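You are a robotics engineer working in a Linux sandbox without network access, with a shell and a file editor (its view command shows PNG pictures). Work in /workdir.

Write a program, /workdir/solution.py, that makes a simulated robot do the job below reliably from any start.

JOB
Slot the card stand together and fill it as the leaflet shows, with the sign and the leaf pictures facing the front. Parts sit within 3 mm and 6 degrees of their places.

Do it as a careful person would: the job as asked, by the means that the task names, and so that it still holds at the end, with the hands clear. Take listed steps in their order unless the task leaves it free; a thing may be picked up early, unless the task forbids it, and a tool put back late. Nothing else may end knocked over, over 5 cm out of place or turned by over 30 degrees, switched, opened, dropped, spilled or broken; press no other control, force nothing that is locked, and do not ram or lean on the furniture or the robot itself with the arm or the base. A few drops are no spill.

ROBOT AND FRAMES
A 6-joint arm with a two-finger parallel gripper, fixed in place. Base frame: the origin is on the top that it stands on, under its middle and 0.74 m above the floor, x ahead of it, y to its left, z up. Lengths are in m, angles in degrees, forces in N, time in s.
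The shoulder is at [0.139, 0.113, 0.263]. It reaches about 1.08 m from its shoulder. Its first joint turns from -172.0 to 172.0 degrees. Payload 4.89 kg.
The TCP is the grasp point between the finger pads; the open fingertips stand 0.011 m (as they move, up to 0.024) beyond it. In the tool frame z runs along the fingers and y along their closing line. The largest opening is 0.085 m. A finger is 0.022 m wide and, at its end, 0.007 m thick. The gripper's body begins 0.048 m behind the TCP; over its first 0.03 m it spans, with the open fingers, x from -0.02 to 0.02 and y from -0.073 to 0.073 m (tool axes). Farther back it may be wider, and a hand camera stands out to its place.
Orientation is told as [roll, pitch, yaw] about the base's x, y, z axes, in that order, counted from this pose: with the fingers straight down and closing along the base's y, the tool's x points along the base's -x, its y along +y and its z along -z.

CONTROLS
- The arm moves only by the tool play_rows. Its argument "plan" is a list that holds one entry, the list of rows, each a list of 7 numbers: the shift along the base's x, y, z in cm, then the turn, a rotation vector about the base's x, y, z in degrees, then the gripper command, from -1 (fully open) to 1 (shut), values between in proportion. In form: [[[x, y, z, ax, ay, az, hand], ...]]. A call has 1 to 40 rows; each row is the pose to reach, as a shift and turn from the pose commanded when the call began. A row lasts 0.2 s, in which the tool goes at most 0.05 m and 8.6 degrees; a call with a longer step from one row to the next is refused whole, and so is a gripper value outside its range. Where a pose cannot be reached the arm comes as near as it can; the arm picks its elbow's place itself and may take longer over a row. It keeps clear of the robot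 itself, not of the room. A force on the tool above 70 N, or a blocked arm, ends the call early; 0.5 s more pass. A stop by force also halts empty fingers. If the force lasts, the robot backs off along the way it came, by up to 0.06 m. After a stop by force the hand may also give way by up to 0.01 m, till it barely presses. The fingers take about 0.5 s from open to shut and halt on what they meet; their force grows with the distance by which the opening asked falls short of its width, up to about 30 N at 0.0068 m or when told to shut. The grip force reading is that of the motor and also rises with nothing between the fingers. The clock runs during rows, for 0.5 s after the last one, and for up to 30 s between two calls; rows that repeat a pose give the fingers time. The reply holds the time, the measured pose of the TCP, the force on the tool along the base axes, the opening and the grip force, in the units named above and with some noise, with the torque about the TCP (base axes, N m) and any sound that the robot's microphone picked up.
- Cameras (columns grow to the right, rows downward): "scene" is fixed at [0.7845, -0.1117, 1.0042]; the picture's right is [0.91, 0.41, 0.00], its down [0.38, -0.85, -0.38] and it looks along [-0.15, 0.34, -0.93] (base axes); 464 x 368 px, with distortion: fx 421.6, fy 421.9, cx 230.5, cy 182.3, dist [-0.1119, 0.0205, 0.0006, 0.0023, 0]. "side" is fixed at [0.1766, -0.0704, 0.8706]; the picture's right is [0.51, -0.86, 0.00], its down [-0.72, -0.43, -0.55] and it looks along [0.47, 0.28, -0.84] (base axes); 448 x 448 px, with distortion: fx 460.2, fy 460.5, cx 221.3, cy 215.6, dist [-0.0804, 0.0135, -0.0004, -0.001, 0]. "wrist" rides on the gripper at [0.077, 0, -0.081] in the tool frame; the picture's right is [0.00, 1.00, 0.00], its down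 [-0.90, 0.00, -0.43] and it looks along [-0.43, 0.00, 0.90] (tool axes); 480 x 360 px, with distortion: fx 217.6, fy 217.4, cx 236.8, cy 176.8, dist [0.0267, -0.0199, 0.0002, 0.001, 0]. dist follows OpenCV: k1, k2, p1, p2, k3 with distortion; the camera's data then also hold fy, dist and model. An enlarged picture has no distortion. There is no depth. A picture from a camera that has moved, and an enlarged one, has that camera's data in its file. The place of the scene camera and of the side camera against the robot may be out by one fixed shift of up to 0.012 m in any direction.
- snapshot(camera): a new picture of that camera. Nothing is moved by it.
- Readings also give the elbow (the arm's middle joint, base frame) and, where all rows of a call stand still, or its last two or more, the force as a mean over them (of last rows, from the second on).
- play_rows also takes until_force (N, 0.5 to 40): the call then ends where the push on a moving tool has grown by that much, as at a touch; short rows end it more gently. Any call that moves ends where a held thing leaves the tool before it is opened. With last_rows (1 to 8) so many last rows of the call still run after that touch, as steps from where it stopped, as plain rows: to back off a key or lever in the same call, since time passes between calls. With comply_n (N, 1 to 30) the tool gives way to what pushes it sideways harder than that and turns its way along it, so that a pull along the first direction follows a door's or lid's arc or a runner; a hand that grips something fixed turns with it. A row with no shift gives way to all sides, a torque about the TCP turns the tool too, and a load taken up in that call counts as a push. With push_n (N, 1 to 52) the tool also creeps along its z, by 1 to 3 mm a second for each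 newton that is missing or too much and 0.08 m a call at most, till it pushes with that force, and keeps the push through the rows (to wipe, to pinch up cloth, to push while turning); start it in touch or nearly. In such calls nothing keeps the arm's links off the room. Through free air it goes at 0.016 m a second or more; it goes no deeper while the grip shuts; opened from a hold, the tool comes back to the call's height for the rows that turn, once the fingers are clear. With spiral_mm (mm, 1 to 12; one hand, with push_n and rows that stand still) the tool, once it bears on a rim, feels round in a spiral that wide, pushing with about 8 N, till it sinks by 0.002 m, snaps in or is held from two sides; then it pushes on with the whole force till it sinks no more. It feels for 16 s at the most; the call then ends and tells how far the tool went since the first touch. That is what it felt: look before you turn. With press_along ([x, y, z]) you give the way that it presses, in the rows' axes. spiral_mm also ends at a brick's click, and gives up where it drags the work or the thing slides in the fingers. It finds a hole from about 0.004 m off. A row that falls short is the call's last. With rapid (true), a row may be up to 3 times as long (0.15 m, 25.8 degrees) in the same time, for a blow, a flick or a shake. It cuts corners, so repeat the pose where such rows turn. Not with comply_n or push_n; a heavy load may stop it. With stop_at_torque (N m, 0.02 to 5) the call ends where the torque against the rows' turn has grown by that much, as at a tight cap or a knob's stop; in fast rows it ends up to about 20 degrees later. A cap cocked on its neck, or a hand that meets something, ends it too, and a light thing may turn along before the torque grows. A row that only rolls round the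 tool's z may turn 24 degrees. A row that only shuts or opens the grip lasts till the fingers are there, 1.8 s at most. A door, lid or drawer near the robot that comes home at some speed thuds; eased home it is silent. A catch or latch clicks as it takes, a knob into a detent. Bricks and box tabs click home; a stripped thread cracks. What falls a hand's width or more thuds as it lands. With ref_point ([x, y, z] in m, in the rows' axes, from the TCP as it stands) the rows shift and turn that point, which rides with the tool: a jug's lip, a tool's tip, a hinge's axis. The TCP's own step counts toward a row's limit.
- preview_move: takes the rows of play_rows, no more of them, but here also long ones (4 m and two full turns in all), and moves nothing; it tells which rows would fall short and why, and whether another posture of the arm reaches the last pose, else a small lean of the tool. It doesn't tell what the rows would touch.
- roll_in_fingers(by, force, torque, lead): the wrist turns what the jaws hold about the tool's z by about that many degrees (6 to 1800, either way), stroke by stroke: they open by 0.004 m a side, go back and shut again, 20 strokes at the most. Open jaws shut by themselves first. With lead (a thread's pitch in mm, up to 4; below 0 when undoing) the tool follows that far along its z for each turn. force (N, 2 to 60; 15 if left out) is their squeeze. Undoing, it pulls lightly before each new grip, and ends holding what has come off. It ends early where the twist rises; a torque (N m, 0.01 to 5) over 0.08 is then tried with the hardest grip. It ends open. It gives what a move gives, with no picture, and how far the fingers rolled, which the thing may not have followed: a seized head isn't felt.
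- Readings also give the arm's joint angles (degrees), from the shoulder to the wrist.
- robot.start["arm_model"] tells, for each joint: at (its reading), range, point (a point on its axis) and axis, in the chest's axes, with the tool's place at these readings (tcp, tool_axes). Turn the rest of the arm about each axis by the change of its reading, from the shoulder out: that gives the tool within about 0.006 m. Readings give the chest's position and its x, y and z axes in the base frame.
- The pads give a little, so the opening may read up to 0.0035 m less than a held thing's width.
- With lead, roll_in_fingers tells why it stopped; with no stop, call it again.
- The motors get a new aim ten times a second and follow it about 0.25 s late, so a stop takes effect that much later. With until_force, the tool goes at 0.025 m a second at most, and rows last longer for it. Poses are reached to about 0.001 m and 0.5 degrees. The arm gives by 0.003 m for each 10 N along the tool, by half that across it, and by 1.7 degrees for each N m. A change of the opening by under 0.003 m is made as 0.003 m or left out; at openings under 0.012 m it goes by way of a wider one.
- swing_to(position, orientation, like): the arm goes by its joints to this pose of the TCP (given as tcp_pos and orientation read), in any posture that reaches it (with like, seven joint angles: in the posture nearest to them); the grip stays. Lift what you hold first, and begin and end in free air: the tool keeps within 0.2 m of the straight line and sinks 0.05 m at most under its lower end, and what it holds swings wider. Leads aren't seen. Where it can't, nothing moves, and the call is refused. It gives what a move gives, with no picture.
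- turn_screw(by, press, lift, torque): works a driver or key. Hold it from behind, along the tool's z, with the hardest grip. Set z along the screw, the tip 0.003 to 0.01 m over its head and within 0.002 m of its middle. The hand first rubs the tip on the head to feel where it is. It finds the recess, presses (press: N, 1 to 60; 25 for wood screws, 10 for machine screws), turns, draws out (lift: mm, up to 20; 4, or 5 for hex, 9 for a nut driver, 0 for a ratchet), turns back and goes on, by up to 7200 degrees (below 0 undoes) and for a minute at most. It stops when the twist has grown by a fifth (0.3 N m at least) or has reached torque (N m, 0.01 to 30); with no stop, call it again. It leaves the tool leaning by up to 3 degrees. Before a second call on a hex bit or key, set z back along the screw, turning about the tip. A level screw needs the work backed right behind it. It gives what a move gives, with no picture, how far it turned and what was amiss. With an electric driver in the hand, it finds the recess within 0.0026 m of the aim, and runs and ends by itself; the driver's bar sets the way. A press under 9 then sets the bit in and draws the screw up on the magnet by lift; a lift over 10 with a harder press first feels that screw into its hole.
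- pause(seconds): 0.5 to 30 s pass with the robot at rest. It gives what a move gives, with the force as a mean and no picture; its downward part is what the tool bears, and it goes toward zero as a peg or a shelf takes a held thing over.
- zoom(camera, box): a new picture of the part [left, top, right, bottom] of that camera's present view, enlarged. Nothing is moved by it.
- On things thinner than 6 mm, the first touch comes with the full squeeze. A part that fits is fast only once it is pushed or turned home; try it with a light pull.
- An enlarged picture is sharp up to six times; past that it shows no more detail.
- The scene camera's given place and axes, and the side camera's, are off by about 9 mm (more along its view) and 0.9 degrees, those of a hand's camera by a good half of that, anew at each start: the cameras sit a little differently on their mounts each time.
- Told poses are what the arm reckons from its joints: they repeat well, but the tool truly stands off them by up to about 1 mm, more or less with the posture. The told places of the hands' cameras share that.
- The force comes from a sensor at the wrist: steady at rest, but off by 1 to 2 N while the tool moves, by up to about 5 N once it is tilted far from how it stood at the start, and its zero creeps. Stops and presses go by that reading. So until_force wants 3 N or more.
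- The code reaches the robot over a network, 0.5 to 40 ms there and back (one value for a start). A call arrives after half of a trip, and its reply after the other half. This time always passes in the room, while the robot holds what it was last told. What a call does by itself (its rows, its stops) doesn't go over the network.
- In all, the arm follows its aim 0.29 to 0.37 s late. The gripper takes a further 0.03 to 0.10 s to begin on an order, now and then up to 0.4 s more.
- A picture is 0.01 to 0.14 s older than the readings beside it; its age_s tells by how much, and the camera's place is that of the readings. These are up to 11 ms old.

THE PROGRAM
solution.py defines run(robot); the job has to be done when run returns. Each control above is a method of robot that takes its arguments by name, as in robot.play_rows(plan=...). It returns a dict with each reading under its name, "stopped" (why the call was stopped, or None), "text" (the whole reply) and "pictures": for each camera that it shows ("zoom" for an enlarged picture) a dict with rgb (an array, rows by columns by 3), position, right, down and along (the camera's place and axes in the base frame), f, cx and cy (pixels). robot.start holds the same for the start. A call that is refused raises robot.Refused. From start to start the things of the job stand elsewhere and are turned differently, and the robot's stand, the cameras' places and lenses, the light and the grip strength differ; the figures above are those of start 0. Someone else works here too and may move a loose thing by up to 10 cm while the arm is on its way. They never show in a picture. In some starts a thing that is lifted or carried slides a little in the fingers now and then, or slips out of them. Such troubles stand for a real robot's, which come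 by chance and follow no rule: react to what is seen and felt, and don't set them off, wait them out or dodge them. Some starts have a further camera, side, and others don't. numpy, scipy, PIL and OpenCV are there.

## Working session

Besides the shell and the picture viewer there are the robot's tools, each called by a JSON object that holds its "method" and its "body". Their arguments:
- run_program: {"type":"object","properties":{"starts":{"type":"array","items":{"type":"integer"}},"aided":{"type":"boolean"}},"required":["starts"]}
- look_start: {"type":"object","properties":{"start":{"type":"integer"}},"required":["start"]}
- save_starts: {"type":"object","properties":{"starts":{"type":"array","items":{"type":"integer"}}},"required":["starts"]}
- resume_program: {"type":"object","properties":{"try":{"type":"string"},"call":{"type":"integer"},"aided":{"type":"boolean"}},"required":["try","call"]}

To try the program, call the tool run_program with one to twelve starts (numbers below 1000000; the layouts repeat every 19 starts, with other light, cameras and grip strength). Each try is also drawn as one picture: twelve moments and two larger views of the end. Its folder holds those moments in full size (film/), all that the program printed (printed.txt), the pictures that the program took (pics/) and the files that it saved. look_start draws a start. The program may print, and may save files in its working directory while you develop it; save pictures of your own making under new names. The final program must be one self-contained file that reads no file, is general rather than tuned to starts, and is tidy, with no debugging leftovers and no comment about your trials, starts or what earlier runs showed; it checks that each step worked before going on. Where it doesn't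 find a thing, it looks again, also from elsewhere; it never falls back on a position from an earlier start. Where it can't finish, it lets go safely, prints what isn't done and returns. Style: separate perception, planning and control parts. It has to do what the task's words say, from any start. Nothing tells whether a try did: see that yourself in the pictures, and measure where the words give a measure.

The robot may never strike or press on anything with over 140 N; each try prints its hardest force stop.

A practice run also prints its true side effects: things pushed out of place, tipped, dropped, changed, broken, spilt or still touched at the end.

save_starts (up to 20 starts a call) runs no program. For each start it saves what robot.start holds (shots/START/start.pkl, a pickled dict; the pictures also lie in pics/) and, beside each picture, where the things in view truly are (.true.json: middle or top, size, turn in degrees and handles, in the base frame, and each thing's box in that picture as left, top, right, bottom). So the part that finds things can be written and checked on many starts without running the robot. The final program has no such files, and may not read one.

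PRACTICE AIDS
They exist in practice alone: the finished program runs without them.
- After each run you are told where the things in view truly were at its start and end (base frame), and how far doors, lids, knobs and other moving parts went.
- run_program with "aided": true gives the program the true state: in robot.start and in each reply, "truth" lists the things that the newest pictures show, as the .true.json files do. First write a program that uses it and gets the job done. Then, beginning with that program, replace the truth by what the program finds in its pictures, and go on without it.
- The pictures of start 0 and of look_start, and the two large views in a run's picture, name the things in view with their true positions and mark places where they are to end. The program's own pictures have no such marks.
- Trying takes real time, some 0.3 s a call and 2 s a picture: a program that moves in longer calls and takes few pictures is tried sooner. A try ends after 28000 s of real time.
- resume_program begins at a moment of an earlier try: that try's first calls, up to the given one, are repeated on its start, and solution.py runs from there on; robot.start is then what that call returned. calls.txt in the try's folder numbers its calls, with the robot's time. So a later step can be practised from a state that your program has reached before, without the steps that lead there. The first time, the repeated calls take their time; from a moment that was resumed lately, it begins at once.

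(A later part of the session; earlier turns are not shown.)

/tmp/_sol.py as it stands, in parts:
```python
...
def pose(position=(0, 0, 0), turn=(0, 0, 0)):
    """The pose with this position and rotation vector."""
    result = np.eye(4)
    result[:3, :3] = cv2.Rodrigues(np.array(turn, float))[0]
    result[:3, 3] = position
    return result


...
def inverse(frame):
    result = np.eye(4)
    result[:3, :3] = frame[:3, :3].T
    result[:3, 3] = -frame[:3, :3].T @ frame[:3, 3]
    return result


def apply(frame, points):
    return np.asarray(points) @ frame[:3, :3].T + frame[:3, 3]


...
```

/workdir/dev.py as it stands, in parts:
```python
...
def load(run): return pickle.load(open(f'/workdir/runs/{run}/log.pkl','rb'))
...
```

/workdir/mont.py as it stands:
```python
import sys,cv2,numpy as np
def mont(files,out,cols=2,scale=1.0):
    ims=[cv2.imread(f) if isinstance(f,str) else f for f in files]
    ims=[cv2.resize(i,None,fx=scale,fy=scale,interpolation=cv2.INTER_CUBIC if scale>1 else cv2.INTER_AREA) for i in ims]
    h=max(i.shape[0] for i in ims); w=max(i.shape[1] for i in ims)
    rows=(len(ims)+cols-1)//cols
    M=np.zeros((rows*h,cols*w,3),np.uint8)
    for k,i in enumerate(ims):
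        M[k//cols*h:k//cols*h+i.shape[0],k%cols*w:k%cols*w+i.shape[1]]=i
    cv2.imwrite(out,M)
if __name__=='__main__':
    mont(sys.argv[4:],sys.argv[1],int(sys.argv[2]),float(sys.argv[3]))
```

{"method": "run_program", "body": {"starts": [140,141,142,143,144,145,146,147,148,149,150,151]}}

```text
start 140: the program ran to its end; ended at 494 s after 270 calls; force stops 0; side effects: none; picture: runs/046_start140/film.png
truly, at the start (base frame, m): stand base middle [0.636, -0.311, 0.024], turned -45.0 degrees; stepped side middle [0.524, -0.231, 0.075], turned -45.0 degrees; stepped side middle [0.486, -0.192, 0.075], turned -45.0 degrees; sign rail middle [0.322, -0.207, 0.039], turned -45.0 degrees; plain rail middle [0.365, -0.165, 0.039], turned -45.0 degrees; plain rail middle [0.407, -0.122, 0.039], turned -45.0 degrees; plain rail middle [0.45, -0.08, 0.039], turned -45.0 degrees; plain rail middle [0.492, -0.038, 0.039], turned -45.0 degrees; red card box middle [0.784, -0.593, 0.048], turned -45.0 degrees; yellow card box middle [0.778, -0.402, 0.048], turned -45.0 degrees; green card box middle [0.686, -0.494, 0.048], turned -45.0 degrees; purple card box middle [0.877, -0.502, 0.048], turned -45.0 degrees; green leaf blotter middle [0.361, 0.167, 0.024], turned -45.0 degrees; card stand leaflet middle [0.838, -0.09, 0.133], turned -57.0 degrees; red leaf blotter middle [0.291, 0.098, 0.024], turned -45.0 degrees; leaf press leaflet middle [0.346, 0.452, 0.133], turned -45.0 degrees
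truly, at the end (base frame, m): stand base middle [0.635, -0.312, 0.024], turned -45.0 degrees; stepped side middle [0.666, -0.332, 0.094], turned -45.0 degrees; stepped side middle [0.615, -0.281, 0.094], turned -45.0 degrees; sign rail middle [0.603, -0.344, 0.07], turned -45.0 degrees; plain rail middle [0.64, -0.308, 0.11], turned -45.0 degrees; plain rail middle [0.621, -0.326, 0.09], turned -45.0 degrees; plain rail middle [0.658, -0.289, 0.13], turned -45.0 degrees; plain rail middle [0.677, -0.271, 0.15], turned -45.0 degrees; red card box middle [0.612, -0.335, 0.119], turned -45.0 degrees; yellow card box middle [0.63, -0.317, 0.139], turned -45.0 degrees; green card box middle [0.649, -0.298, 0.159], turned -45.0 degrees; purple card box middle [0.668, -0.28, 0.179], turned -45.0 degrees; green leaf blotter middle [0.361, 0.167, 0.024], turned -45.0 degrees; card stand leaflet middle [0.838, -0.09, 0.133], turned -57.0 degrees; red leaf blotter middle [0.291, 0.098, 0.024], turned -45.0 degrees; leaf press leaflet middle [0.346, 0.452, 0.133], turned -45.0 degrees
cpu 66 calls 271

start 141: the program ran to its end; ended at 519 s after 292 calls; force stops 0; side effects: none; picture: runs/046_start141/film.png
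truly, at the start (base frame, m): stand base middle [0.76, 0.23, 0.024], turned 0.0 degrees; stepped side middle [0.625, 0.208, 0.075], turned 0.0 degrees; stepped side middle [0.57, 0.208, 0.075], turned 0.0 degrees; sign rail middle [0.465, 0.082, 0.039], turned 0.0 degrees; plain rail middle [0.465, 0.142, 0.039], turned 0.0 degrees; plain rail middle [0.465, 0.202, 0.039], turned 0.0 degrees; plain rail middle [0.465, 0.262, 0.039], turned 0.0 degrees; plain rail middle [0.465, 0.322, 0.039], turned 0.0 degrees; red card box middle [1.065, 0.137, 0.048], turned 0.0 degrees; yellow card box middle [0.925, 0.267, 0.048], turned 0.0 degrees; green card box middle [0.925, 0.137, 0.048], turned 0.0 degrees; purple card box middle [1.065, 0.267, 0.048], turned 0.0 degrees; green leaf blotter middle [0.237, 0.373, 0.024], turned 0.0 degrees; red leaf blotter middle [0.237, 0.275, 0.024], turned 0.0 degrees; leaf press leaflet middle [0.025, 0.564, 0.133], turned 0.0 degrees; felt pad middle [0.237, 0.177, 0.024], turned 0.0 degrees
truly, at the end (base frame, m): stand base middle [0.76, 0.229, 0.024], turned 0.0 degrees; stepped side middle [0.796, 0.236, 0.094], turned 0.0 degrees; stepped side middle [0.724, 0.236, 0.094], turned 0.0 degrees; sign rail middle [0.76, 0.184, 0.07], turned 0.0 degrees; plain rail middle [0.76, 0.236, 0.11], turned 0.0 degrees; plain rail middle [0.76, 0.21, 0.09], turned 0.0 degrees; plain rail middle [0.76, 0.261, 0.13], turned 0.0 degrees; plain rail middle [0.76, 0.288, 0.15], turned 0.0 degrees; red card box middle [0.76, 0.196, 0.119], turned 0.0 degrees; yellow card box middle [0.759, 0.221, 0.139], turned 0.0 degrees; green card box middle [0.76, 0.249, 0.159], turned 0.0 degrees; purple card box middle [0.76, 0.273, 0.179], turned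 0.0 degrees; green leaf blotter middle [0.237, 0.373, 0.024], turned 0.0 degrees; red leaf blotter middle [0.237, 0.275, 0.024], turned 0.0 degrees; leaf press leaflet middle [0.025, 0.564, 0.133], turned 0.0 degrees; felt pad middle [0.237, 0.177, 0.024], turned 0.0 degrees
Setback: the right stepped side didn't go in
cpu 75 calls 293

start 142: the program ran to its end; ended at 624 s after 322 calls; force stops 0; side effects: none; picture: runs/046_start142/film.png
truly, at the start (base frame, m): stand base middle [0.76, 0.231, 0.024], turned 0.0 degrees; stepped side middle [0.625, 0.208, 0.075], turned 0.0 degrees; stepped side middle [0.57, 0.208, 0.075], turned 0.0 degrees; sign rail middle [0.465, 0.082, 0.039], turned 0.0 degrees; plain rail middle [0.465, 0.142, 0.039], turned 0.0 degrees; plain rail middle [0.465, 0.202, 0.039], turned 0.0 degrees; plain rail middle [0.465, 0.262, 0.039], turned 0.0 degrees; plain rail middle [0.465, 0.322, 0.039], turned 0.0 degrees; red card box middle [1.065, 0.137, 0.048], turned 0.0 degrees; yellow card box middle [0.925, 0.267, 0.048], turned 0.0 degrees; green card box middle [0.925, 0.137, 0.048], turned 0.0 degrees; purple card box middle [1.065, 0.267, 0.048], turned 0.0 degrees
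truly, at the end (base frame, m): stand base middle [0.76, 0.23, 0.024], turned 0.0 degrees; stepped side middle [0.796, 0.238, 0.094], turned 0.0 degrees; stepped side middle [0.724, 0.238, 0.094], turned 0.0 degrees; sign rail middle [0.76, 0.184, 0.07], turned 0.0 degrees; plain rail middle [0.76, 0.21, 0.09], turned 0.0 degrees; plain rail middle [0.76, 0.236, 0.11], turned 0.0 degrees; plain rail middle [0.76, 0.262, 0.13], turned 0.0 degrees; plain rail middle [0.76, 0.288, 0.15], turned 0.0 degrees; red card box middle [0.76, 0.197, 0.119], turned 0.0 degrees; yellow card box middle [0.76, 0.224, 0.139], turned 0.0 degrees; green card box middle [0.761, 0.25, 0.159], turned 0.0 degrees; purple card box middle [0.761, 0.275, 0.179], turned 0.0 degrees
Setback: stopped in row 8: the held thing left the tool; the commanded pose is now the measured one
Setback: stopped in row 6: the held thing left the tool; the commanded pose is now the measured one
cpu 98 calls 323

start 143: the program ran to its end; ended at 496 s after 272 calls; force stops 0; side effects: none; picture: runs/046_start143/film.png
truly, at the start (base frame, m): stand base middle [0.763, 0.22, 0.024], turned -1.0 degrees; stepped side middle [0.628, 0.199, 0.075], turned -1.0 degrees; stepped side middle [0.573, 0.2, 0.075], turned -1.0 degrees; sign rail middle [0.466, 0.075, 0.039], turned -1.0 degrees; plain rail middle [0.467, 0.135, 0.039], turned -1.0 degrees; plain rail middle [0.467, 0.195, 0.039], turned -1.0 degrees; plain rail middle [0.468, 0.255, 0.039], turned -1.0 degrees; plain rail middle [0.469, 0.315, 0.039], turned -1.0 degrees; red card box middle [1.067, 0.123, 0.048], turned -1.0 degrees; yellow card box middle [0.928, 0.255, 0.048], turned -1.0 degrees; green card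 box middle [0.927, 0.125, 0.048], turned -1.0 degrees; purple card box middle [1.068, 0.253, 0.048], turned -1.0 degrees; felt pad middle [0.237, 0.177, 0.024], turned 0.0 degrees
truly, at the end (base frame, m): stand base middle [0.762, 0.22, 0.024], turned 0.0 degrees; stepped side middle [0.799, 0.228, 0.094], turned 0.0 degrees; stepped side middle [0.727, 0.229, 0.094], turned 0.0 degrees; sign rail middle [0.762, 0.176, 0.07], turned 0.0 degrees; plain rail middle [0.762, 0.228, 0.11], turned 0.0 degrees; plain rail middle [0.762, 0.202, 0.09], turned 0.0 degrees; plain rail middle [0.763, 0.254, 0.13], turned 0.0 degrees; plain rail middle [0.763, 0.28, 0.15], turned 0.0 degrees; red card box middle [0.763, 0.187, 0.119], turned 0.0 degrees; yellow card box middle [0.763, 0.214, 0.139], turned 0.0 degrees; green card box middle [0.762, 0.241, 0.159], turned 0.0 degrees; purple card box middle [0.762, 0.267, 0.179], turned 0.0 degrees; felt pad middle [0.237, 0.177, 0.024], turned 0.0 degrees
cpu 69 calls 273

start 144: the program ran to its end; ended at 488 s after 271 calls; force stops 0; side effects: none; picture: runs/046_start144/film.png
truly, at the start (base frame, m): stand base middle [0.625, -0.324, 0.024], turned -44.0 degrees; stepped side middle [0.512, -0.246, 0.075], turned -44.0 degrees; stepped side middle [0.473, -0.208, 0.075], turned -44.0 degrees; sign rail middle [0.31, -0.225, 0.039], turned -44.0 degrees; plain rail middle [0.351, -0.182, 0.039], turned -44.0 degrees; plain rail middle [0.393, -0.139, 0.039], turned -44.0 degrees; plain rail middle [0.435, -0.096, 0.039], turned -44.0 degrees; plain rail middle [0.477, -0.053, 0.039], turned -44.0 degrees; red card box middle [0.778, -0.603, 0.048], turned -44.0 degrees; yellow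 card box middle [0.768, -0.413, 0.048], turned -44.0 degrees; green card box middle [0.678, -0.506, 0.048], turned -44.0 degrees; purple card box middle [0.869, -0.51, 0.048], turned -44.0 degrees; card stand leaflet middle [0.787, -0.065, 0.133], turned -34.0 degrees; green leaf blotter middle [0.361, 0.167, 0.024], turned -45.0 degrees; red leaf blotter middle [0.291, 0.098, 0.024], turned -45.0 degrees
truly, at the end (base frame, m): stand base middle [0.625, -0.324, 0.024], turned -44.0 degrees; stepped side middle [0.656, -0.343, 0.094], turned -44.0 degrees; stepped side middle [0.604, -0.294, 0.094], turned -44.0 degrees; sign rail middle [0.594, -0.357, 0.07], turned -44.0 degrees; plain rail middle [0.611, -0.338, 0.09], turned -44.0 degrees; plain rail middle [0.63, -0.319, 0.11], turned -44.0 degrees; plain rail middle [0.648, -0.301, 0.13], turned -44.0 degrees; plain rail middle [0.666, -0.282, 0.15], turned -44.0 degrees; red card box middle [0.602, -0.346, 0.119], turned -44.0 degrees; yellow card box middle [0.621, -0.329, 0.139], turned -44.0 degrees; green card box middle [0.638, -0.31, 0.159], turned -44.0 degrees; purple card box middle [0.657, -0.291, 0.179], turned -44.0 degrees; card stand leaflet middle [0.787, -0.065, 0.133], turned -34.0 degrees; green leaf blotter middle [0.361, 0.167, 0.024], turned -45.0 degrees; red leaf blotter middle [0.291, 0.098, 0.024], turned -45.0 degrees
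cpu 67 calls 272

start 145: the program ran to its end; ended at 880 s after 424 calls; force stops 0; side effects: none; picture: runs/046_start145/film.png
truly, at the start (base frame, m): stand base middle [0.76, 0.231, 0.024], turned 0.0 degrees; stepped side middle [0.625, 0.208, 0.075], turned 0.0 degrees; stepped side middle [0.57, 0.208, 0.075], turned 0.0 degrees; sign rail middle [0.465, 0.082, 0.039], turned 0.0 degrees; plain rail middle [0.465, 0.142, 0.039], turned 0.0 degrees; plain rail middle [0.465, 0.202, 0.039], turned 0.0 degrees; plain rail middle [0.465, 0.262, 0.039], turned 0.0 degrees; plain rail middle [0.465, 0.322, 0.039], turned 0.0 degrees; red card box middle [1.065, 0.137, 0.048], turned 0.0 degrees; yellow card box middle [0.925, 0.267, 0.048], turned 0.0 degrees; green card box middle [0.925, 0.137, 0.048], turned 0.0 degrees; purple card box middle [1.065, 0.267, 0.048], turned 0.0 degrees
truly, at the end (base frame, m): stand base middle [0.76, 0.231, 0.024], turned 0.0 degrees; stepped side middle [0.796, 0.239, 0.094], turned 0.0 degrees; stepped side middle [0.724, 0.239, 0.094], turned 0.0 degrees; sign rail middle [0.761, 0.186, 0.07], turned 1.0 degrees; plain rail middle [0.76, 0.212, 0.09], turned 1.0 degrees; plain rail middle [0.76, 0.238, 0.11], turned 1.0 degrees; plain rail middle [0.76, 0.265, 0.13], turned 0.0 degrees; plain rail middle [0.76, 0.291, 0.15], turned 0.0 degrees; red card box middle [0.76, 0.199, 0.119], turned 0.0 degrees; yellow card box middle [0.761, 0.225, 0.139], turned 1.0 degrees; green card box middle [0.76, 0.251, 0.159], turned 1.0 degrees; purple card box middle [0.76, 0.278, 0.179], turned 1.0 degrees
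Setback: stopped in row 5: the held thing left the tool; the commanded pose is now the measured one
Setback: stopped in row 6: the held thing left the tool; the commanded pose is now the measured one
cpu 164 calls 425

start 146: the program ran to its end; ended at 495 s after 274 calls; force stops 0; side effects: none; picture: runs/046_start146/film.png
truly, at the start (base frame, m): stand base middle [0.761, 0.22, 0.024], turned 0.0 degrees; stepped side middle [0.626, 0.197, 0.075], turned 0.0 degrees; stepped side middle [0.571, 0.197, 0.075], turned 0.0 degrees; sign rail middle [0.466, 0.072, 0.039], turned 0.0 degrees; plain rail middle [0.466, 0.132, 0.039], turned 0.0 degrees; plain rail middle [0.466, 0.192, 0.039], turned 0.0 degrees; plain rail middle [0.466, 0.252, 0.039], turned 0.0 degrees; plain rail middle [0.466, 0.312, 0.039], turned 0.0 degrees; red card box middle [1.066, 0.126, 0.048], turned 0.0 degrees; yellow card box middle [0.926, 0.256, 0.048], turned 0.0 degrees; green card box middle [0.926, 0.126, 0.048], turned 0.0 degrees; purple card box middle [1.066, 0.256, 0.048], turned 0.0 degrees; card stand leaflet middle [0.684, 0.507, 0.133], turned 5.0 degrees; green leaf blotter middle [0.237, 0.373, 0.024], turned 0.0 degrees; red leaf blotter middle [0.237, 0.275, 0.024], turned 0.0 degrees; felt pad middle [0.237, 0.177, 0.024], turned 0.0 degrees
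truly, at the end (base frame, m): stand base middle [0.761, 0.22, 0.024], turned 0.0 degrees; stepped side middle [0.797, 0.227, 0.094], turned 0.0 degrees; stepped side middle [0.725, 0.227, 0.094], turned 0.0 degrees; sign rail middle [0.761, 0.174, 0.07], turned 0.0 degrees; plain rail middle [0.761, 0.2, 0.09], turned 0.0 degrees; plain rail middle [0.761, 0.226, 0.11], turned 0.0 degrees; plain rail middle [0.761, 0.252, 0.13], turned 0.0 degrees; plain rail middle [0.761, 0.278, 0.15], turned 0.0 degrees; red card box middle [0.761, 0.186, 0.119], turned 0.0 degrees; yellow card box middle [0.761, 0.213, 0.139], turned 0.0 degrees; green card box middle [0.76, 0.238, 0.159], turned 0.0 degrees; purple card box middle [0.761, 0.265, 0.179], turned 0.0 degrees; card stand leaflet middle [0.684, 0.507, 0.133], turned 5.0 degrees; green leaf blotter middle [0.237, 0.373, 0.024], turned 0.0 degrees; red leaf blotter middle [0.237, 0.275, 0.024], turned 0.0 degrees; felt pad middle [0.237, 0.177, 0.024], turned 0.0 degrees
cpu 70 calls 275

start 147: the program ran to its end; ended at 482 s after 270 calls; force stops 0; side effects: none; picture: runs/046_start147/film.png
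truly, at the start (base frame, m): stand base middle [0.76, 0.217, 0.024], turned 1.0 degrees; stepped side middle [0.625, 0.191, 0.075], turned 1.0 degrees; stepped side middle [0.57, 0.189, 0.075], turned 1.0 degrees; sign rail middle [0.469, 0.061, 0.039], turned 1.0 degrees; plain rail middle [0.467, 0.121, 0.039], turned 1.0 degrees; plain rail middle [0.465, 0.181, 0.039], turned 1.0 degrees; plain rail middle [0.464, 0.241, 0.039], turned 1.0 degrees; plain rail middle [0.462, 0.301, 0.039], turned 1.0 degrees; red card box middle [1.067, 0.131, 0.048], turned 1.0 degrees; yellow card box middle [0.924, 0.258, 0.048], turned 1.0 degrees; green card box middle [0.927, 0.128, 0.048], turned 1.0 degrees; purple card box middle [1.064, 0.261, 0.048], turned 1.0 degrees; card stand leaflet middle [0.703, 0.508, 0.133], turned 3.0 degrees; green leaf blotter middle [0.237, 0.373, 0.024], turned 0.0 degrees; red leaf blotter middle [0.237, 0.275, 0.024], turned 0.0 degrees; felt pad middle [0.237, 0.177, 0.024], turned 0.0 degrees
truly, at the end (base frame, m): stand base middle [0.76, 0.217, 0.024], turned 1.0 degrees; stepped side middle [0.797, 0.224, 0.094], turned 1.0 degrees; stepped side middle [0.724, 0.223, 0.094], turned 1.0 degrees; sign rail middle [0.762, 0.17, 0.07], turned 1.0 degrees; plain rail middle [0.761, 0.197, 0.09], turned 1.0 degrees; plain rail middle [0.761, 0.222, 0.11], turned 1.0 degrees; plain rail middle [0.76, 0.249, 0.13], turned 1.0 degrees; plain rail middle [0.76, 0.275, 0.15], turned 1.0 degrees; red card box middle [0.761, 0.183, 0.119], turned 1.0 degrees; yellow card box middle [0.761, 0.209, 0.139], turned 1.0 degrees; green card box middle [0.76, 0.235, 0.159], turned 1.0 degrees; purple card box middle [0.759, 0.262, 0.179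], turned 1.0 degrees; card stand leaflet middle [0.703, 0.508, 0.133], turned 3.0 degrees; green leaf blotter middle [0.237, 0.373, 0.024], turned 0.0 degrees; red leaf blotter middle [0.237, 0.275, 0.024], turned 0.0 degrees; felt pad middle [0.237, 0.177, 0.024], turned 0.0 degrees
cpu 71 calls 271

start 148: the program ran to its end; ended at 530 s after 281 calls; force stops 0; side effects: none; picture: runs/046_start148/film.png
truly, at the start (base frame, m): stand base middle [0.764, 0.214, 0.024], turned -1.0 degrees; stepped side middle [0.629, 0.194, 0.075], turned -1.0 degrees; stepped side middle [0.574, 0.195, 0.075], turned -1.0 degrees; sign rail middle [0.466, 0.071, 0.039], turned -1.0 degrees; plain rail middle [0.467, 0.131, 0.039], turned -1.0 degrees; plain rail middle [0.469, 0.191, 0.039], turned -1.0 degrees; plain rail middle [0.47, 0.251, 0.039], turned -1.0 degrees; plain rail middle [0.471, 0.311, 0.039], turned -1.0 degrees; red card box middle [1.067, 0.113, 0.048], turned -1.0 degrees; yellow card box middle [0.93, 0.246, 0.048], turned -1.0 degrees; green card box middle [0.927, 0.117, 0.048], turned -1.0 degrees; purple card box middle [1.07, 0.243, 0.048], turned -1.0 degrees; green leaf blotter middle [0.237, 0.373, 0.024], turned 0.0 degrees; red leaf blotter middle [0.237, 0.275, 0.024], turned 0.0 degrees; felt pad middle [0.237, 0.177, 0.024], turned 0.0 degrees; leaf press leaflet middle [0.025, 0.564, 0.133], turned 0.0 degrees
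truly, at the end (base frame, m): stand base middle [0.764, 0.213, 0.024], turned -1.0 degrees; stepped side middle [0.801, 0.219, 0.094], turned -1.0 degrees; stepped side middle [0.729, 0.221, 0.094], turned -1.0 degrees; sign rail middle [0.764, 0.167, 0.07], turned -1.0 degrees; plain rail middle [0.764, 0.193, 0.09], turned -1.0 degrees; plain rail middle [0.764, 0.219, 0.11], turned -1.0 degrees; plain rail middle [0.765, 0.245, 0.13], turned -1.0 degrees; plain rail middle [0.766, 0.271, 0.15], turned -1.0 degrees; red card box middle [0.764, 0.18, 0.119], turned -1.0 degrees; yellow card box middle [0.764, 0.205, 0.139], turned -1.0 degrees; green card box middle [0.766, 0.232, 0.159], turned -1.0 degrees; purple card box middle [0.766, 0.258, 0.179], turned -1.0 degrees; green leaf blotter middle [0.237, 0.373, 0.024], turned 0.0 degrees; red leaf blotter middle [0.237, 0.275, 0.024], turned 0.0 degrees; felt pad middle [0.237, 0.177, 0.024], turned 0.0 degrees; leaf press leaflet middle [0.025, 0.564, 0.133], turned 0.0 degrees
cpu 82 calls 282

start 149: the program ran to its end; ended at 535 s after 296 calls; force stops 0; side effects: none; picture: runs/046_start149/film.png
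truly, at the start (base frame, m): stand base middle [0.76, 0.231, 0.024], turned 0.0 degrees; stepped side middle [0.625, 0.208, 0.075], turned 0.0 degrees; stepped side middle [0.57, 0.208, 0.075], turned 0.0 degrees; sign rail middle [0.465, 0.082, 0.039], turned 0.0 degrees; plain rail middle [0.465, 0.142, 0.039], turned 0.0 degrees; plain rail middle [0.465, 0.202, 0.039], turned 0.0 degrees; plain rail middle [0.465, 0.262, 0.039], turned 0.0 degrees; plain rail middle [0.465, 0.322, 0.039], turned 0.0 degrees; red card box middle [1.065, 0.137, 0.048], turned 0.0 degrees; yellow card box middle [0.925, 0.267, 0.048], turned 0.0 degrees; green card box middle [0.925, 0.137, 0.048], turned 0.0 degrees; purple card box middle [1.065, 0.267, 0.048], turned 0.0 degrees; card stand leaflet middle [0.737, 0.508, 0.133], turned -6.0 degrees; grey project board middle [0.76, 0.207, 0.014], turned 0.0 degrees; red leaf blotter middle [0.237, 0.275, 0.024], turned 0.0 degrees; green leaf blotter middle [0.237, 0.373, 0.024], turned 0.0 degrees
truly, at the end (base frame, m): stand base middle [0.76, 0.23, 0.024], turned 0.0 degrees; stepped side middle [0.796, 0.238, 0.094], turned 0.0 degrees; stepped side middle [0.724, 0.238, 0.094], turned 0.0 degrees; sign rail middle [0.76, 0.184, 0.07], turned 0.0 degrees; plain rail middle [0.76, 0.21, 0.09], turned 0.0 degrees; plain rail middle [0.76, 0.236, 0.11], turned 0.0 degrees; plain rail middle [0.76, 0.288, 0.15], turned 0.0 degrees; plain rail middle [0.76, 0.262, 0.13], turned 0.0 degrees; red card box middle [0.761, 0.198, 0.119], turned 0.0 degrees; yellow card box middle [0.759, 0.224, 0.139], turned 0.0 degrees; green card box middle [0.76, 0.248, 0.159], turned 0.0 degrees; purple card box middle [0.76, 0.275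, 0.179], turned 0.0 degrees; card stand leaflet middle [0.737, 0.508, 0.133], turned -6.0 degrees; grey project board middle [0.76, 0.207, 0.014], turned 0.0 degrees; red leaf blotter middle [0.237, 0.275, 0.024], turned 0.0 degrees; green leaf blotter middle [0.237, 0.373, 0.024], turned 0.0 degrees
Setback: stopped in row 7: the held thing left the tool; the commanded pose is now the measured one
cpu 81 calls 297

start 150: the program ran to its end; ended at 562 s after 294 calls; force stops 0; side effects: none; picture: runs/046_start150/film.png
truly, at the start (base frame, m): stand base middle [0.76, 0.231, 0.024], turned 0.0 degrees; stepped side middle [0.625, 0.208, 0.075], turned 0.0 degrees; stepped side middle [0.57, 0.208, 0.075], turned 0.0 degrees; sign rail middle [0.465, 0.082, 0.039], turned 0.0 degrees; plain rail middle [0.465, 0.142, 0.039], turned 0.0 degrees; plain rail middle [0.465, 0.202, 0.039], turned 0.0 degrees; plain rail middle [0.465, 0.262, 0.039], turned 0.0 degrees; plain rail middle [0.465, 0.322, 0.039], turned 0.0 degrees; red card box middle [1.065, 0.137, 0.048], turned 0.0 degrees; yellow card box middle [0.925, 0.267, 0.048], turned 0.0 degrees; green card box middle [0.925, 0.137, 0.048], turned 0.0 degrees; purple card box middle [1.065, 0.267, 0.048], turned 0.0 degrees
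truly, at the end (base frame, m): stand base middle [0.76, 0.23, 0.024], turned 0.0 degrees; stepped side middle [0.796, 0.238, 0.094], turned 0.0 degrees; stepped side middle [0.724, 0.238, 0.094], turned 0.0 degrees; sign rail middle [0.761, 0.185, 0.07], turned 0.0 degrees; plain rail middle [0.761, 0.211, 0.09], turned 0.0 degrees; plain rail middle [0.761, 0.237, 0.11], turned 0.0 degrees; plain rail middle [0.761, 0.263, 0.13], turned 0.0 degrees; plain rail middle [0.761, 0.289, 0.15], turned 0.0 degrees; red card box middle [0.761, 0.197, 0.119], turned 0.0 degrees; yellow card box middle [0.761, 0.224, 0.139], turned 0.0 degrees; green card box middle [0.76, 0.25, 0.159], turned 0.0 degrees; purple card box middle [0.762, 0.276, 0.179], turned 0.0 degrees
Setback: stopped in row 9: the held thing left the tool; the commanded pose is now the measured one
cpu 84 calls 295

start 151: the program ran to its end; ended at 488 s after 275 calls; force stops 0; side effects: none; picture: runs/046_start151/film.png
truly, at the start (base frame, m): stand base middle [0.76, 0.23, 0.024], turned 0.0 degrees; stepped side middle [0.625, 0.208, 0.075], turned 0.0 degrees; stepped side middle [0.57, 0.208, 0.075], turned 0.0 degrees; sign rail middle [0.465, 0.082, 0.039], turned 0.0 degrees; plain rail middle [0.465, 0.142, 0.039], turned 0.0 degrees; plain rail middle [0.465, 0.202, 0.039], turned 0.0 degrees; plain rail middle [0.465, 0.262, 0.039], turned 0.0 degrees; plain rail middle [0.465, 0.322, 0.039], turned 0.0 degrees; red card box middle [1.065, 0.137, 0.048], turned 0.0 degrees; yellow card box middle [0.925, 0.267, 0.048], turned 0.0 degrees; green card box middle [0.925, 0.137, 0.048], turned 0.0 degrees; purple card box middle [1.065, 0.267, 0.048],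 turned 0.0 degrees; green leaf blotter middle [0.237, 0.373, 0.024], turned 0.0 degrees; leaf press leaflet middle [0.025, 0.564, 0.133], turned 0.0 degrees; red leaf blotter middle [0.237, 0.275, 0.024], turned 0.0 degrees
truly, at the end (base frame, m): stand base middle [0.761, 0.23, 0.024], turned 0.0 degrees; stepped side middle [0.797, 0.237, 0.094], turned 0.0 degrees; stepped side middle [0.725, 0.237, 0.094], turned 0.0 degrees; sign rail middle [0.761, 0.184, 0.07], turned 0.0 degrees; plain rail middle [0.761, 0.236, 0.11], turned 0.0 degrees; plain rail middle [0.761, 0.21, 0.09], turned 0.0 degrees; plain rail middle [0.761, 0.262, 0.13], turned 0.0 degrees; plain rail middle [0.761, 0.288, 0.15], turned 0.0 degrees; red card box middle [0.762, 0.197, 0.119], turned 0.0 degrees; yellow card box middle [0.761, 0.224, 0.139], turned 0.0 degrees; green card box middle [0.763, 0.248, 0.159], turned 0.0 degrees; purple card box middle [0.761, 0.275, 0.179], turned 0.0 degrees; green leaf blotter middle [0.237, 0.373, 0.024], turned 0.0 degrees; leaf press leaflet middle [0.025, 0.564, 0.133], turned 0.0 degrees; red leaf blotter middle [0.237, 0.275, 0.024], turned 0.0 degrees
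cpu 72 calls 276
```

```bash
cd /workdir; grep -c OK /tmp/new.txt; grep -v OK /tmp/new.txt; pgrep -f t79; grep -l blocked runs/046*/trace.txt
```

```text
83
027_start44 121 sign rail    tilt None err None MISS 10s
027_start48 280 red card box tilt None err None MISS 10s
027_start49 171 plain rail 1 tilt 0.75/68/10 err 303 MISS 9s
12834
12835
```

```bash
cd /workdir; cat t33.py; python t33.py 034_start7{4,5,6,7,8} 032_start7{0,1,2,3} 031_start6? 2>&1 | tail -40; ls runs | sed -n '/^03[0-4]/p' | tr '\n' ' '
```

```text
from devb import *
import sys
# montage of views: run:i,i,i ...
ims=[]
for a in sys.argv[1:]:
    run,idx=a.split(':'); R=Run(run)
    for i in idx.split(','):
        j=max(k for k in R.S if k<=int(i)); im=bgr(R.S[j]); cv2.putText(im,f'{run[-7:]} {j}',(5,15),0,0.5,(0,0,255),1); ims.append(im)
ims=[cv2.resize(i,(480,360)) for i in ims]
while len(ims)%3: ims.append(np.zeros_like(ims[0]))
cv2.imwrite('pics/o.png',np.vstack([np.hstack(ims[k:k+3]) for k in range(0,len(ims),3)]))
Traceback (most recent call last):
  File "/workdir/t33.py", line 6, in <module>
    run,idx=a.split(':'); R=Run(run)
    ^^^^^^^
ValueError: not enough values to unpack (expected 2, got 1)
030_start60 030_start61 030_start62 030_start63 031_start64 031_start65 031_start66 031_start67 031_start68 031_start69 032_start70 032_start71 032_start72 032_start73 033_start72 034_start74 034_start75 034_start77 034_start78 
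```

```bash
cd /workdir; cat > t80.py <<'EOF'
from dev import *
import sys
E=[]
for run in sys.argv[1:]:
    L=load(run); T={}
    n=len(L)
    for i in range(n-8,n):
        for x in L[i][2].get('truth') or []: T[(x['name'],round(x['centre'][2],2))]=x
    base=[x for x in T.values() if x['name']=='stand base']
    if not base: continue
    if len(E)==0: print(base[0])
    b=base[0]; key=[k for k in b if 'turn' in k or 'yaw' in k][0]
    B=pose(b['centre'],[0,0,np.radians(b[key] if np.isscalar(b[key]) else b[key][-1])])
    row=[]
    for k,c in enumerate(('red','yellow','green','purple')):
        x=[x for x in T.values() if x['name']==c+' card box']
        if x:
            e=apply(inverse(B),np.array(x[0]['centre']))*1000-[0,-33+26*k,95+20*k]; row.append(e[:2].round(1).tolist())
            if abs(e).max()<8: E.append(e)
    print(run,row)
E=np.array(E); print(len(E),E.mean(0),E.std(0),np.sort(np.linalg.norm(E[:,:2],axis=1))[-8:])
EOF
python t80.py $(ls runs | grep '^0\(2[7-9]\|3[0-4]\)') 2>&1 | tail -40
```

```text
{'name': 'stand base', 'centre': [0.624, -0.317, 0.024], 'size': [0.16, 0.163, 0.03], 'yaw': -44.0, 'tilt': 0, 'foot_top_z': [0.009, 0.039]}
027_start44 [[305.3, -58.6], [164.7, 45.1], [165.3, -111.0], [304.8, -6.5]]
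{'name': 'stand base', 'centre': [0.636, -0.311, 0.024], 'size': [0.16, 0.163, 0.03], 'yaw': -45.0, 'tilt': 0, 'foot_top_z': [0.009, 0.039]}
027_start45 [[864.1, -51.9], [164.8, 43.1], [164.8, -113.0], [305.5, -9.6]]
{'name': 'stand base', 'centre': [0.76, 0.23, 0.024], 'size': [0.16, 0.163, 0.03], 'yaw': 0.0, 'tilt': 0, 'foot_top_z': [0.009, 0.039]}
027_start46 [[1.0, 1.0], [180.0, -21.0], [-220.0, -136.0], [305.0, -8.0]]
027_start47 [[491.0, 11.0], [165.0, 44.0], [165.0, -112.0], [305.0, -8.0]]
027_start48 [[-0.4, -1.0], [0.2, -2.0], [-0.3, -1.0], [0.2, -1.0]]
027_start49 [[0.8, 0.5], [-0.1, -0.1], [1.0, 0.1], [0.1, 1.0]]
028_start50 [[0.0, 0.0], [1.0, -0.0], [0.0, -0.0], [0.0, 0.0]]
028_start51 [[-1.0, 1.0], [-1.0, -0.0], [-1.0, 1.0], [-1.0, 1.0]]
028_start52 [[0.4, 1.0], [1.9, -0.0], [0.3, -0.0], [0.8, -0.0]]
028_start53 [[0.6, 1.0], [1.1, 0.0], [0.7, 0.0], [1.2, 1.0]]
028_start54 [[1.0, -1.0], [3.0, -0.0], [0.0, 1.0], [1.0, 0.0]]
028_start55 [[1.0, -1.0], [0.0, -0.0], [1.0, -0.0], [-1.0, 1.0]]
029_start56 [[0.0, 1.0], [1.0, -1.0], [0.0, -0.0], [0.0, 0.0]]
029_start57 [[0.0, 0.0], [0.0, -0.0], [0.0, -0.0], [0.0, 0.0]]
029_start58 [[0.0, 0.0], [-1.0, -2.0], [1.0, -1.0], [-103.0, -168.0]]
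029_start59 [[0.0, 1.0], [22.0, -125.0], [165.0, -112.0], [305.0, -7.0]]
030_start60 [[-14.0, 1.0], [0.0, -0.0], [0.0, -0.0], [0.0, 0.0]]
030_start61 [[-0.1, 0.4], [-0.3, -0.3], [-1.1, 0.3], [-1.3, -0.4]]
030_start62 [[0.8, -1.0], [0.6, -0.8], [0.3, -0.6], [0.1, -0.4]]
030_start63 [[0.1, -0.2], [-0.8, -0.8], [0.3, -0.6], [0.1, -0.4]]
031_start64 [[0.7, 1.2], [0.0, -0.1], [0.7, 1.5], [0.0, 1.7]]
031_start65 [[1.0, -1.0], [1.0, -1.0], [0.0, -0.0], [0.0, 0.0]]
031_start66 [[1.0, 0.0], [-1.0, -1.0], [1.0, 1.0], [1.0, 1.0]]
031_start67 [[0.6, 0.0], [0.1, -1.0], [-0.3, -0.0], [0.2, 1.0]]
031_start68 [[1.5, -0.3], [1.3, -0.1], [1.7, -0.6], [1.5, -0.5]]
031_start69 [[0.0, 0.0], [1.0, -1.0], [2.0, -0.0], [1.0, 0.0]]
032_start70 [[0.0, -1.0], [-1.0, -1.0], [0.0, -1.0], [-1.0, 0.0]]
032_start71 [[-0.1, 1.0], [-0.2, 1.0], [-0.3, 1.0], [0.6, 0.0]]
032_start72 [[-0.4, -0.0], [148.7, 82.6], [164.7, -112.1], [305.4, -8.7]]
032_start73 [[1.0, 1.0], [0.0, -0.0], [1.0, 1.0], [1.0, 0.0]]
Traceback (most recent call last):
  File "/workdir/t80.py", line 5, in <module>
    L=load(run); T={}
  File "/workdir/dev.py", line 18, in load
    def load(run): return pickle.load(open(f'/workdir/runs/{run}/log.pkl','rb'))
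                                      ~~~~^^^^^^^^^^^^^^^^^^^^^^^^^^^^^^^^^^^^^
FileNotFoundError: [Errno 2] No such file or directory: '/workdir/runs/033_start72/log.pkl'
```

```bash
cd /workdir; sed -n '/== green card/,$p' runs/046_start151/trace.txt | cut -c1-130; cat > t81.py <<'EOF'
import re,glob,numpy as np
np.set_printoptions(precision=2,suppress=True,linewidth=160)
rows=[]
for f in sorted(glob.glob('runs/04[4-9]*/trace.txt')):
    t=open(f).read()
    if 'review begins' not in t: continue
    t=t[t.rindex('review begins'):]
    L=re.findall(r'fit seems_seated (\S+) \[(.*?)\]',t)
    r=[]
    for k in range(0,len(L),3):
        best=L[k]; v=np.array(best[1].split(),float); r.append(v[:2]); 
    rows+= [(np.hypot(*v),f[5:18],k,v) for k,v in enumerate(r)]
A=np.array([r[3] for r in rows]); print(len(A),A.mean(0),A.std(0))
for r in sorted(rows,key=lambda r:-r[0])[:10]: print(r)
EOF
python t81.py
```

```text
[226] == green card box [ 0.  0. 84.] 0
[228]     fit pick 1.00/91/24 
[233]   picked w 0.0148 [-0.21  0.19  0.13 -0.09 -0.01  0.36]
[235]   stand 0 0.86/354/17 [ 0.09 -0.86  0.71 -0.1  -0.05  0.02]
[238]   held 0.98/78/22 2 [ 0.43  0.39 -0.27 -0.02 -0.28  0.  ]
[239]   stand 0 0.89/349/18 [-0.06  0.09 -0.   -0.08 -0.05 -0.01]
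[244]   insert 5 [ 1.44  0.36 -0.34  0.18 -0.41  0.33] [0.9, -0.1, 0.4]
[244]   let go 0.0148 c=[762.45 248.57 159.36] up=[0.01 0.   1.  ] yaw=0 [0.9, -0.1, 0.4]
[247]     fit seems_seated 0.97/90/23 [ 1.85 -0.07 -0.24  0.02 -0.15  0.32]
[247]     fit seems_seated 1.00/92/18 [ 1.38  0.27 -2.16  0.25 -0.19  0.42]
[247]     fit seems_seated 0.72/70/7 [ 0.85  0.88 -1.42  0.81  0.19  0.68]
[247]   seated True 1
[247] == purple card box [-24.   0.  86.] 30
[249]     fit pick 0.98/103/24 
[254]   picked w 0.0148 [-0.72  1.36  0.25  0.02 -0.16 -0.02]
[256]   stand 0 0.85/183/19 [-0.34  0.7   0.35  0.04  0.02 -0.09]
[259]   held 0.98/98/21 2 [ 0.09  0.33  0.19 -0.08  0.32  0.12]
[260]   stand 0 0.85/229/19 [ 0.2  -0.13 -0.59  0.01  0.02  0.07]
[265]   insert 5 [ 0.31  0.05  0.18 -0.17 -0.02  0.01] [0.4, 0.1, 1.4]
[265]   let go 0.0148 c=[761.56 275.07 179.65] up=[ 0. -0.  1.] yaw=-0 [0.4, 0.1, 1.4]
[268]     fit seems_seated 1.00/104/23 [ 0.74  0.02 -0.54 -0.19 -0.16 -0.21]
[268]     fit seems_seated 0.80/94/10 [-0.93  0.01 -3.5  -0.23 -0.03 -0.22]
[268]     fit seems_seated 0.59/67/3 [-7.09  0.59  1.37 -0.72  0.01 -0.21]
[268]   seated True 1
[268] review begins
[274]   stand 0 0.84/967/15 [ 0.48 -0.46  0.01 -0.05 -0.    0.2 ]
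[274]     fit seems_seated 0.94/222/22 [ 0.73 -0.06 -0.33 -0.11 -0.07 -0.23]
[274]     fit seems_seated 0.61/185/6 [ 0.72 -0.46  0.13 -1.04  0.13 -0.12]
[274]     fit seems_seated 0.68/169/6 [-2.42  1.77 -0.98  0.13 -0.34 -0.1 ]
[274]   seated True 3
[274]     fit seems_seated 0.97/239/21 [ 0.27  0.69 -0.26 -0.31 -0.24 -0.5 ]
[274]     fit seems_seated 0.97/239/22 [ 0.23  0.68 -5.99 -0.28 -0.25 -0.52]
[274]     fit seems_seated 0.60/150/3 [ 0.12  0.75 -0.63 -0.37  0.18 -0.41]
[274]   seated True 3
[274]     fit seems_seated 0.98/213/23 [ 1.77 -0.12 -0.29  0.37 -0.06  0.28]
[274]     fit seems_seated 0.63/138/5 [ 1.83 -0.05 -0.84  0.96 -0.13  0.16]
[274]     fit seems_seated 0.53/117/1 [-3.79 -2.18  0.35  0.19 -0.07  0.55]
[274]   seated True 3
[274]     fit seems_seated 0.96/245/21 [ 0.42  0.26 -0.6  -0.09 -0.17 -0.1 ]
[274]     fit seems_seated 0.68/169/6 [-2.   -1.08 -0.09  0.35 -0.4   0.24]
[274]     fit seems_seated 0.55/157/1 [-4.61 -2.52 -0.07  0.63 -0.47  0.55]
[274]   seated True 3
[274] REVIEW None
144 [ 0.35 -0.22] [0.64 0.57]
(np.float64(1.9921094347449892), '044_start119/', 0, array([ 1.82, -0.81]))
(np.float64(1.7947701802737865), '045_start138/', 2, array([1.74, 0.44]))
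(np.float64(1.7740631330367023), '046_start151/', 2, array([ 1.77, -0.12]))
(np.float64(1.7568437608393068), '044_start121/', 0, array([ 1.64, -0.63]))
(np.float64(1.6336768346279507), '044_start125/', 3, array([1.6 , 0.33]))
(np.float64(1.6227445886522007), '046_start143/', 1, array([ 1.07, -1.22]))
(np.float64(1.6189502771858064), '044_start120/', 2, array([ 1.39, -0.83]))
(np.float64(1.6147445618425225), '044_start125/', 0, array([1.43, 0.75]))
(np.float64(1.60464949443796), '044_start127/', 2, array([ 1.5 , -0.57]))
(np.float64(1.5700318468107581), '044_start121/', 1, array([ 1.13, -1.09]))
```

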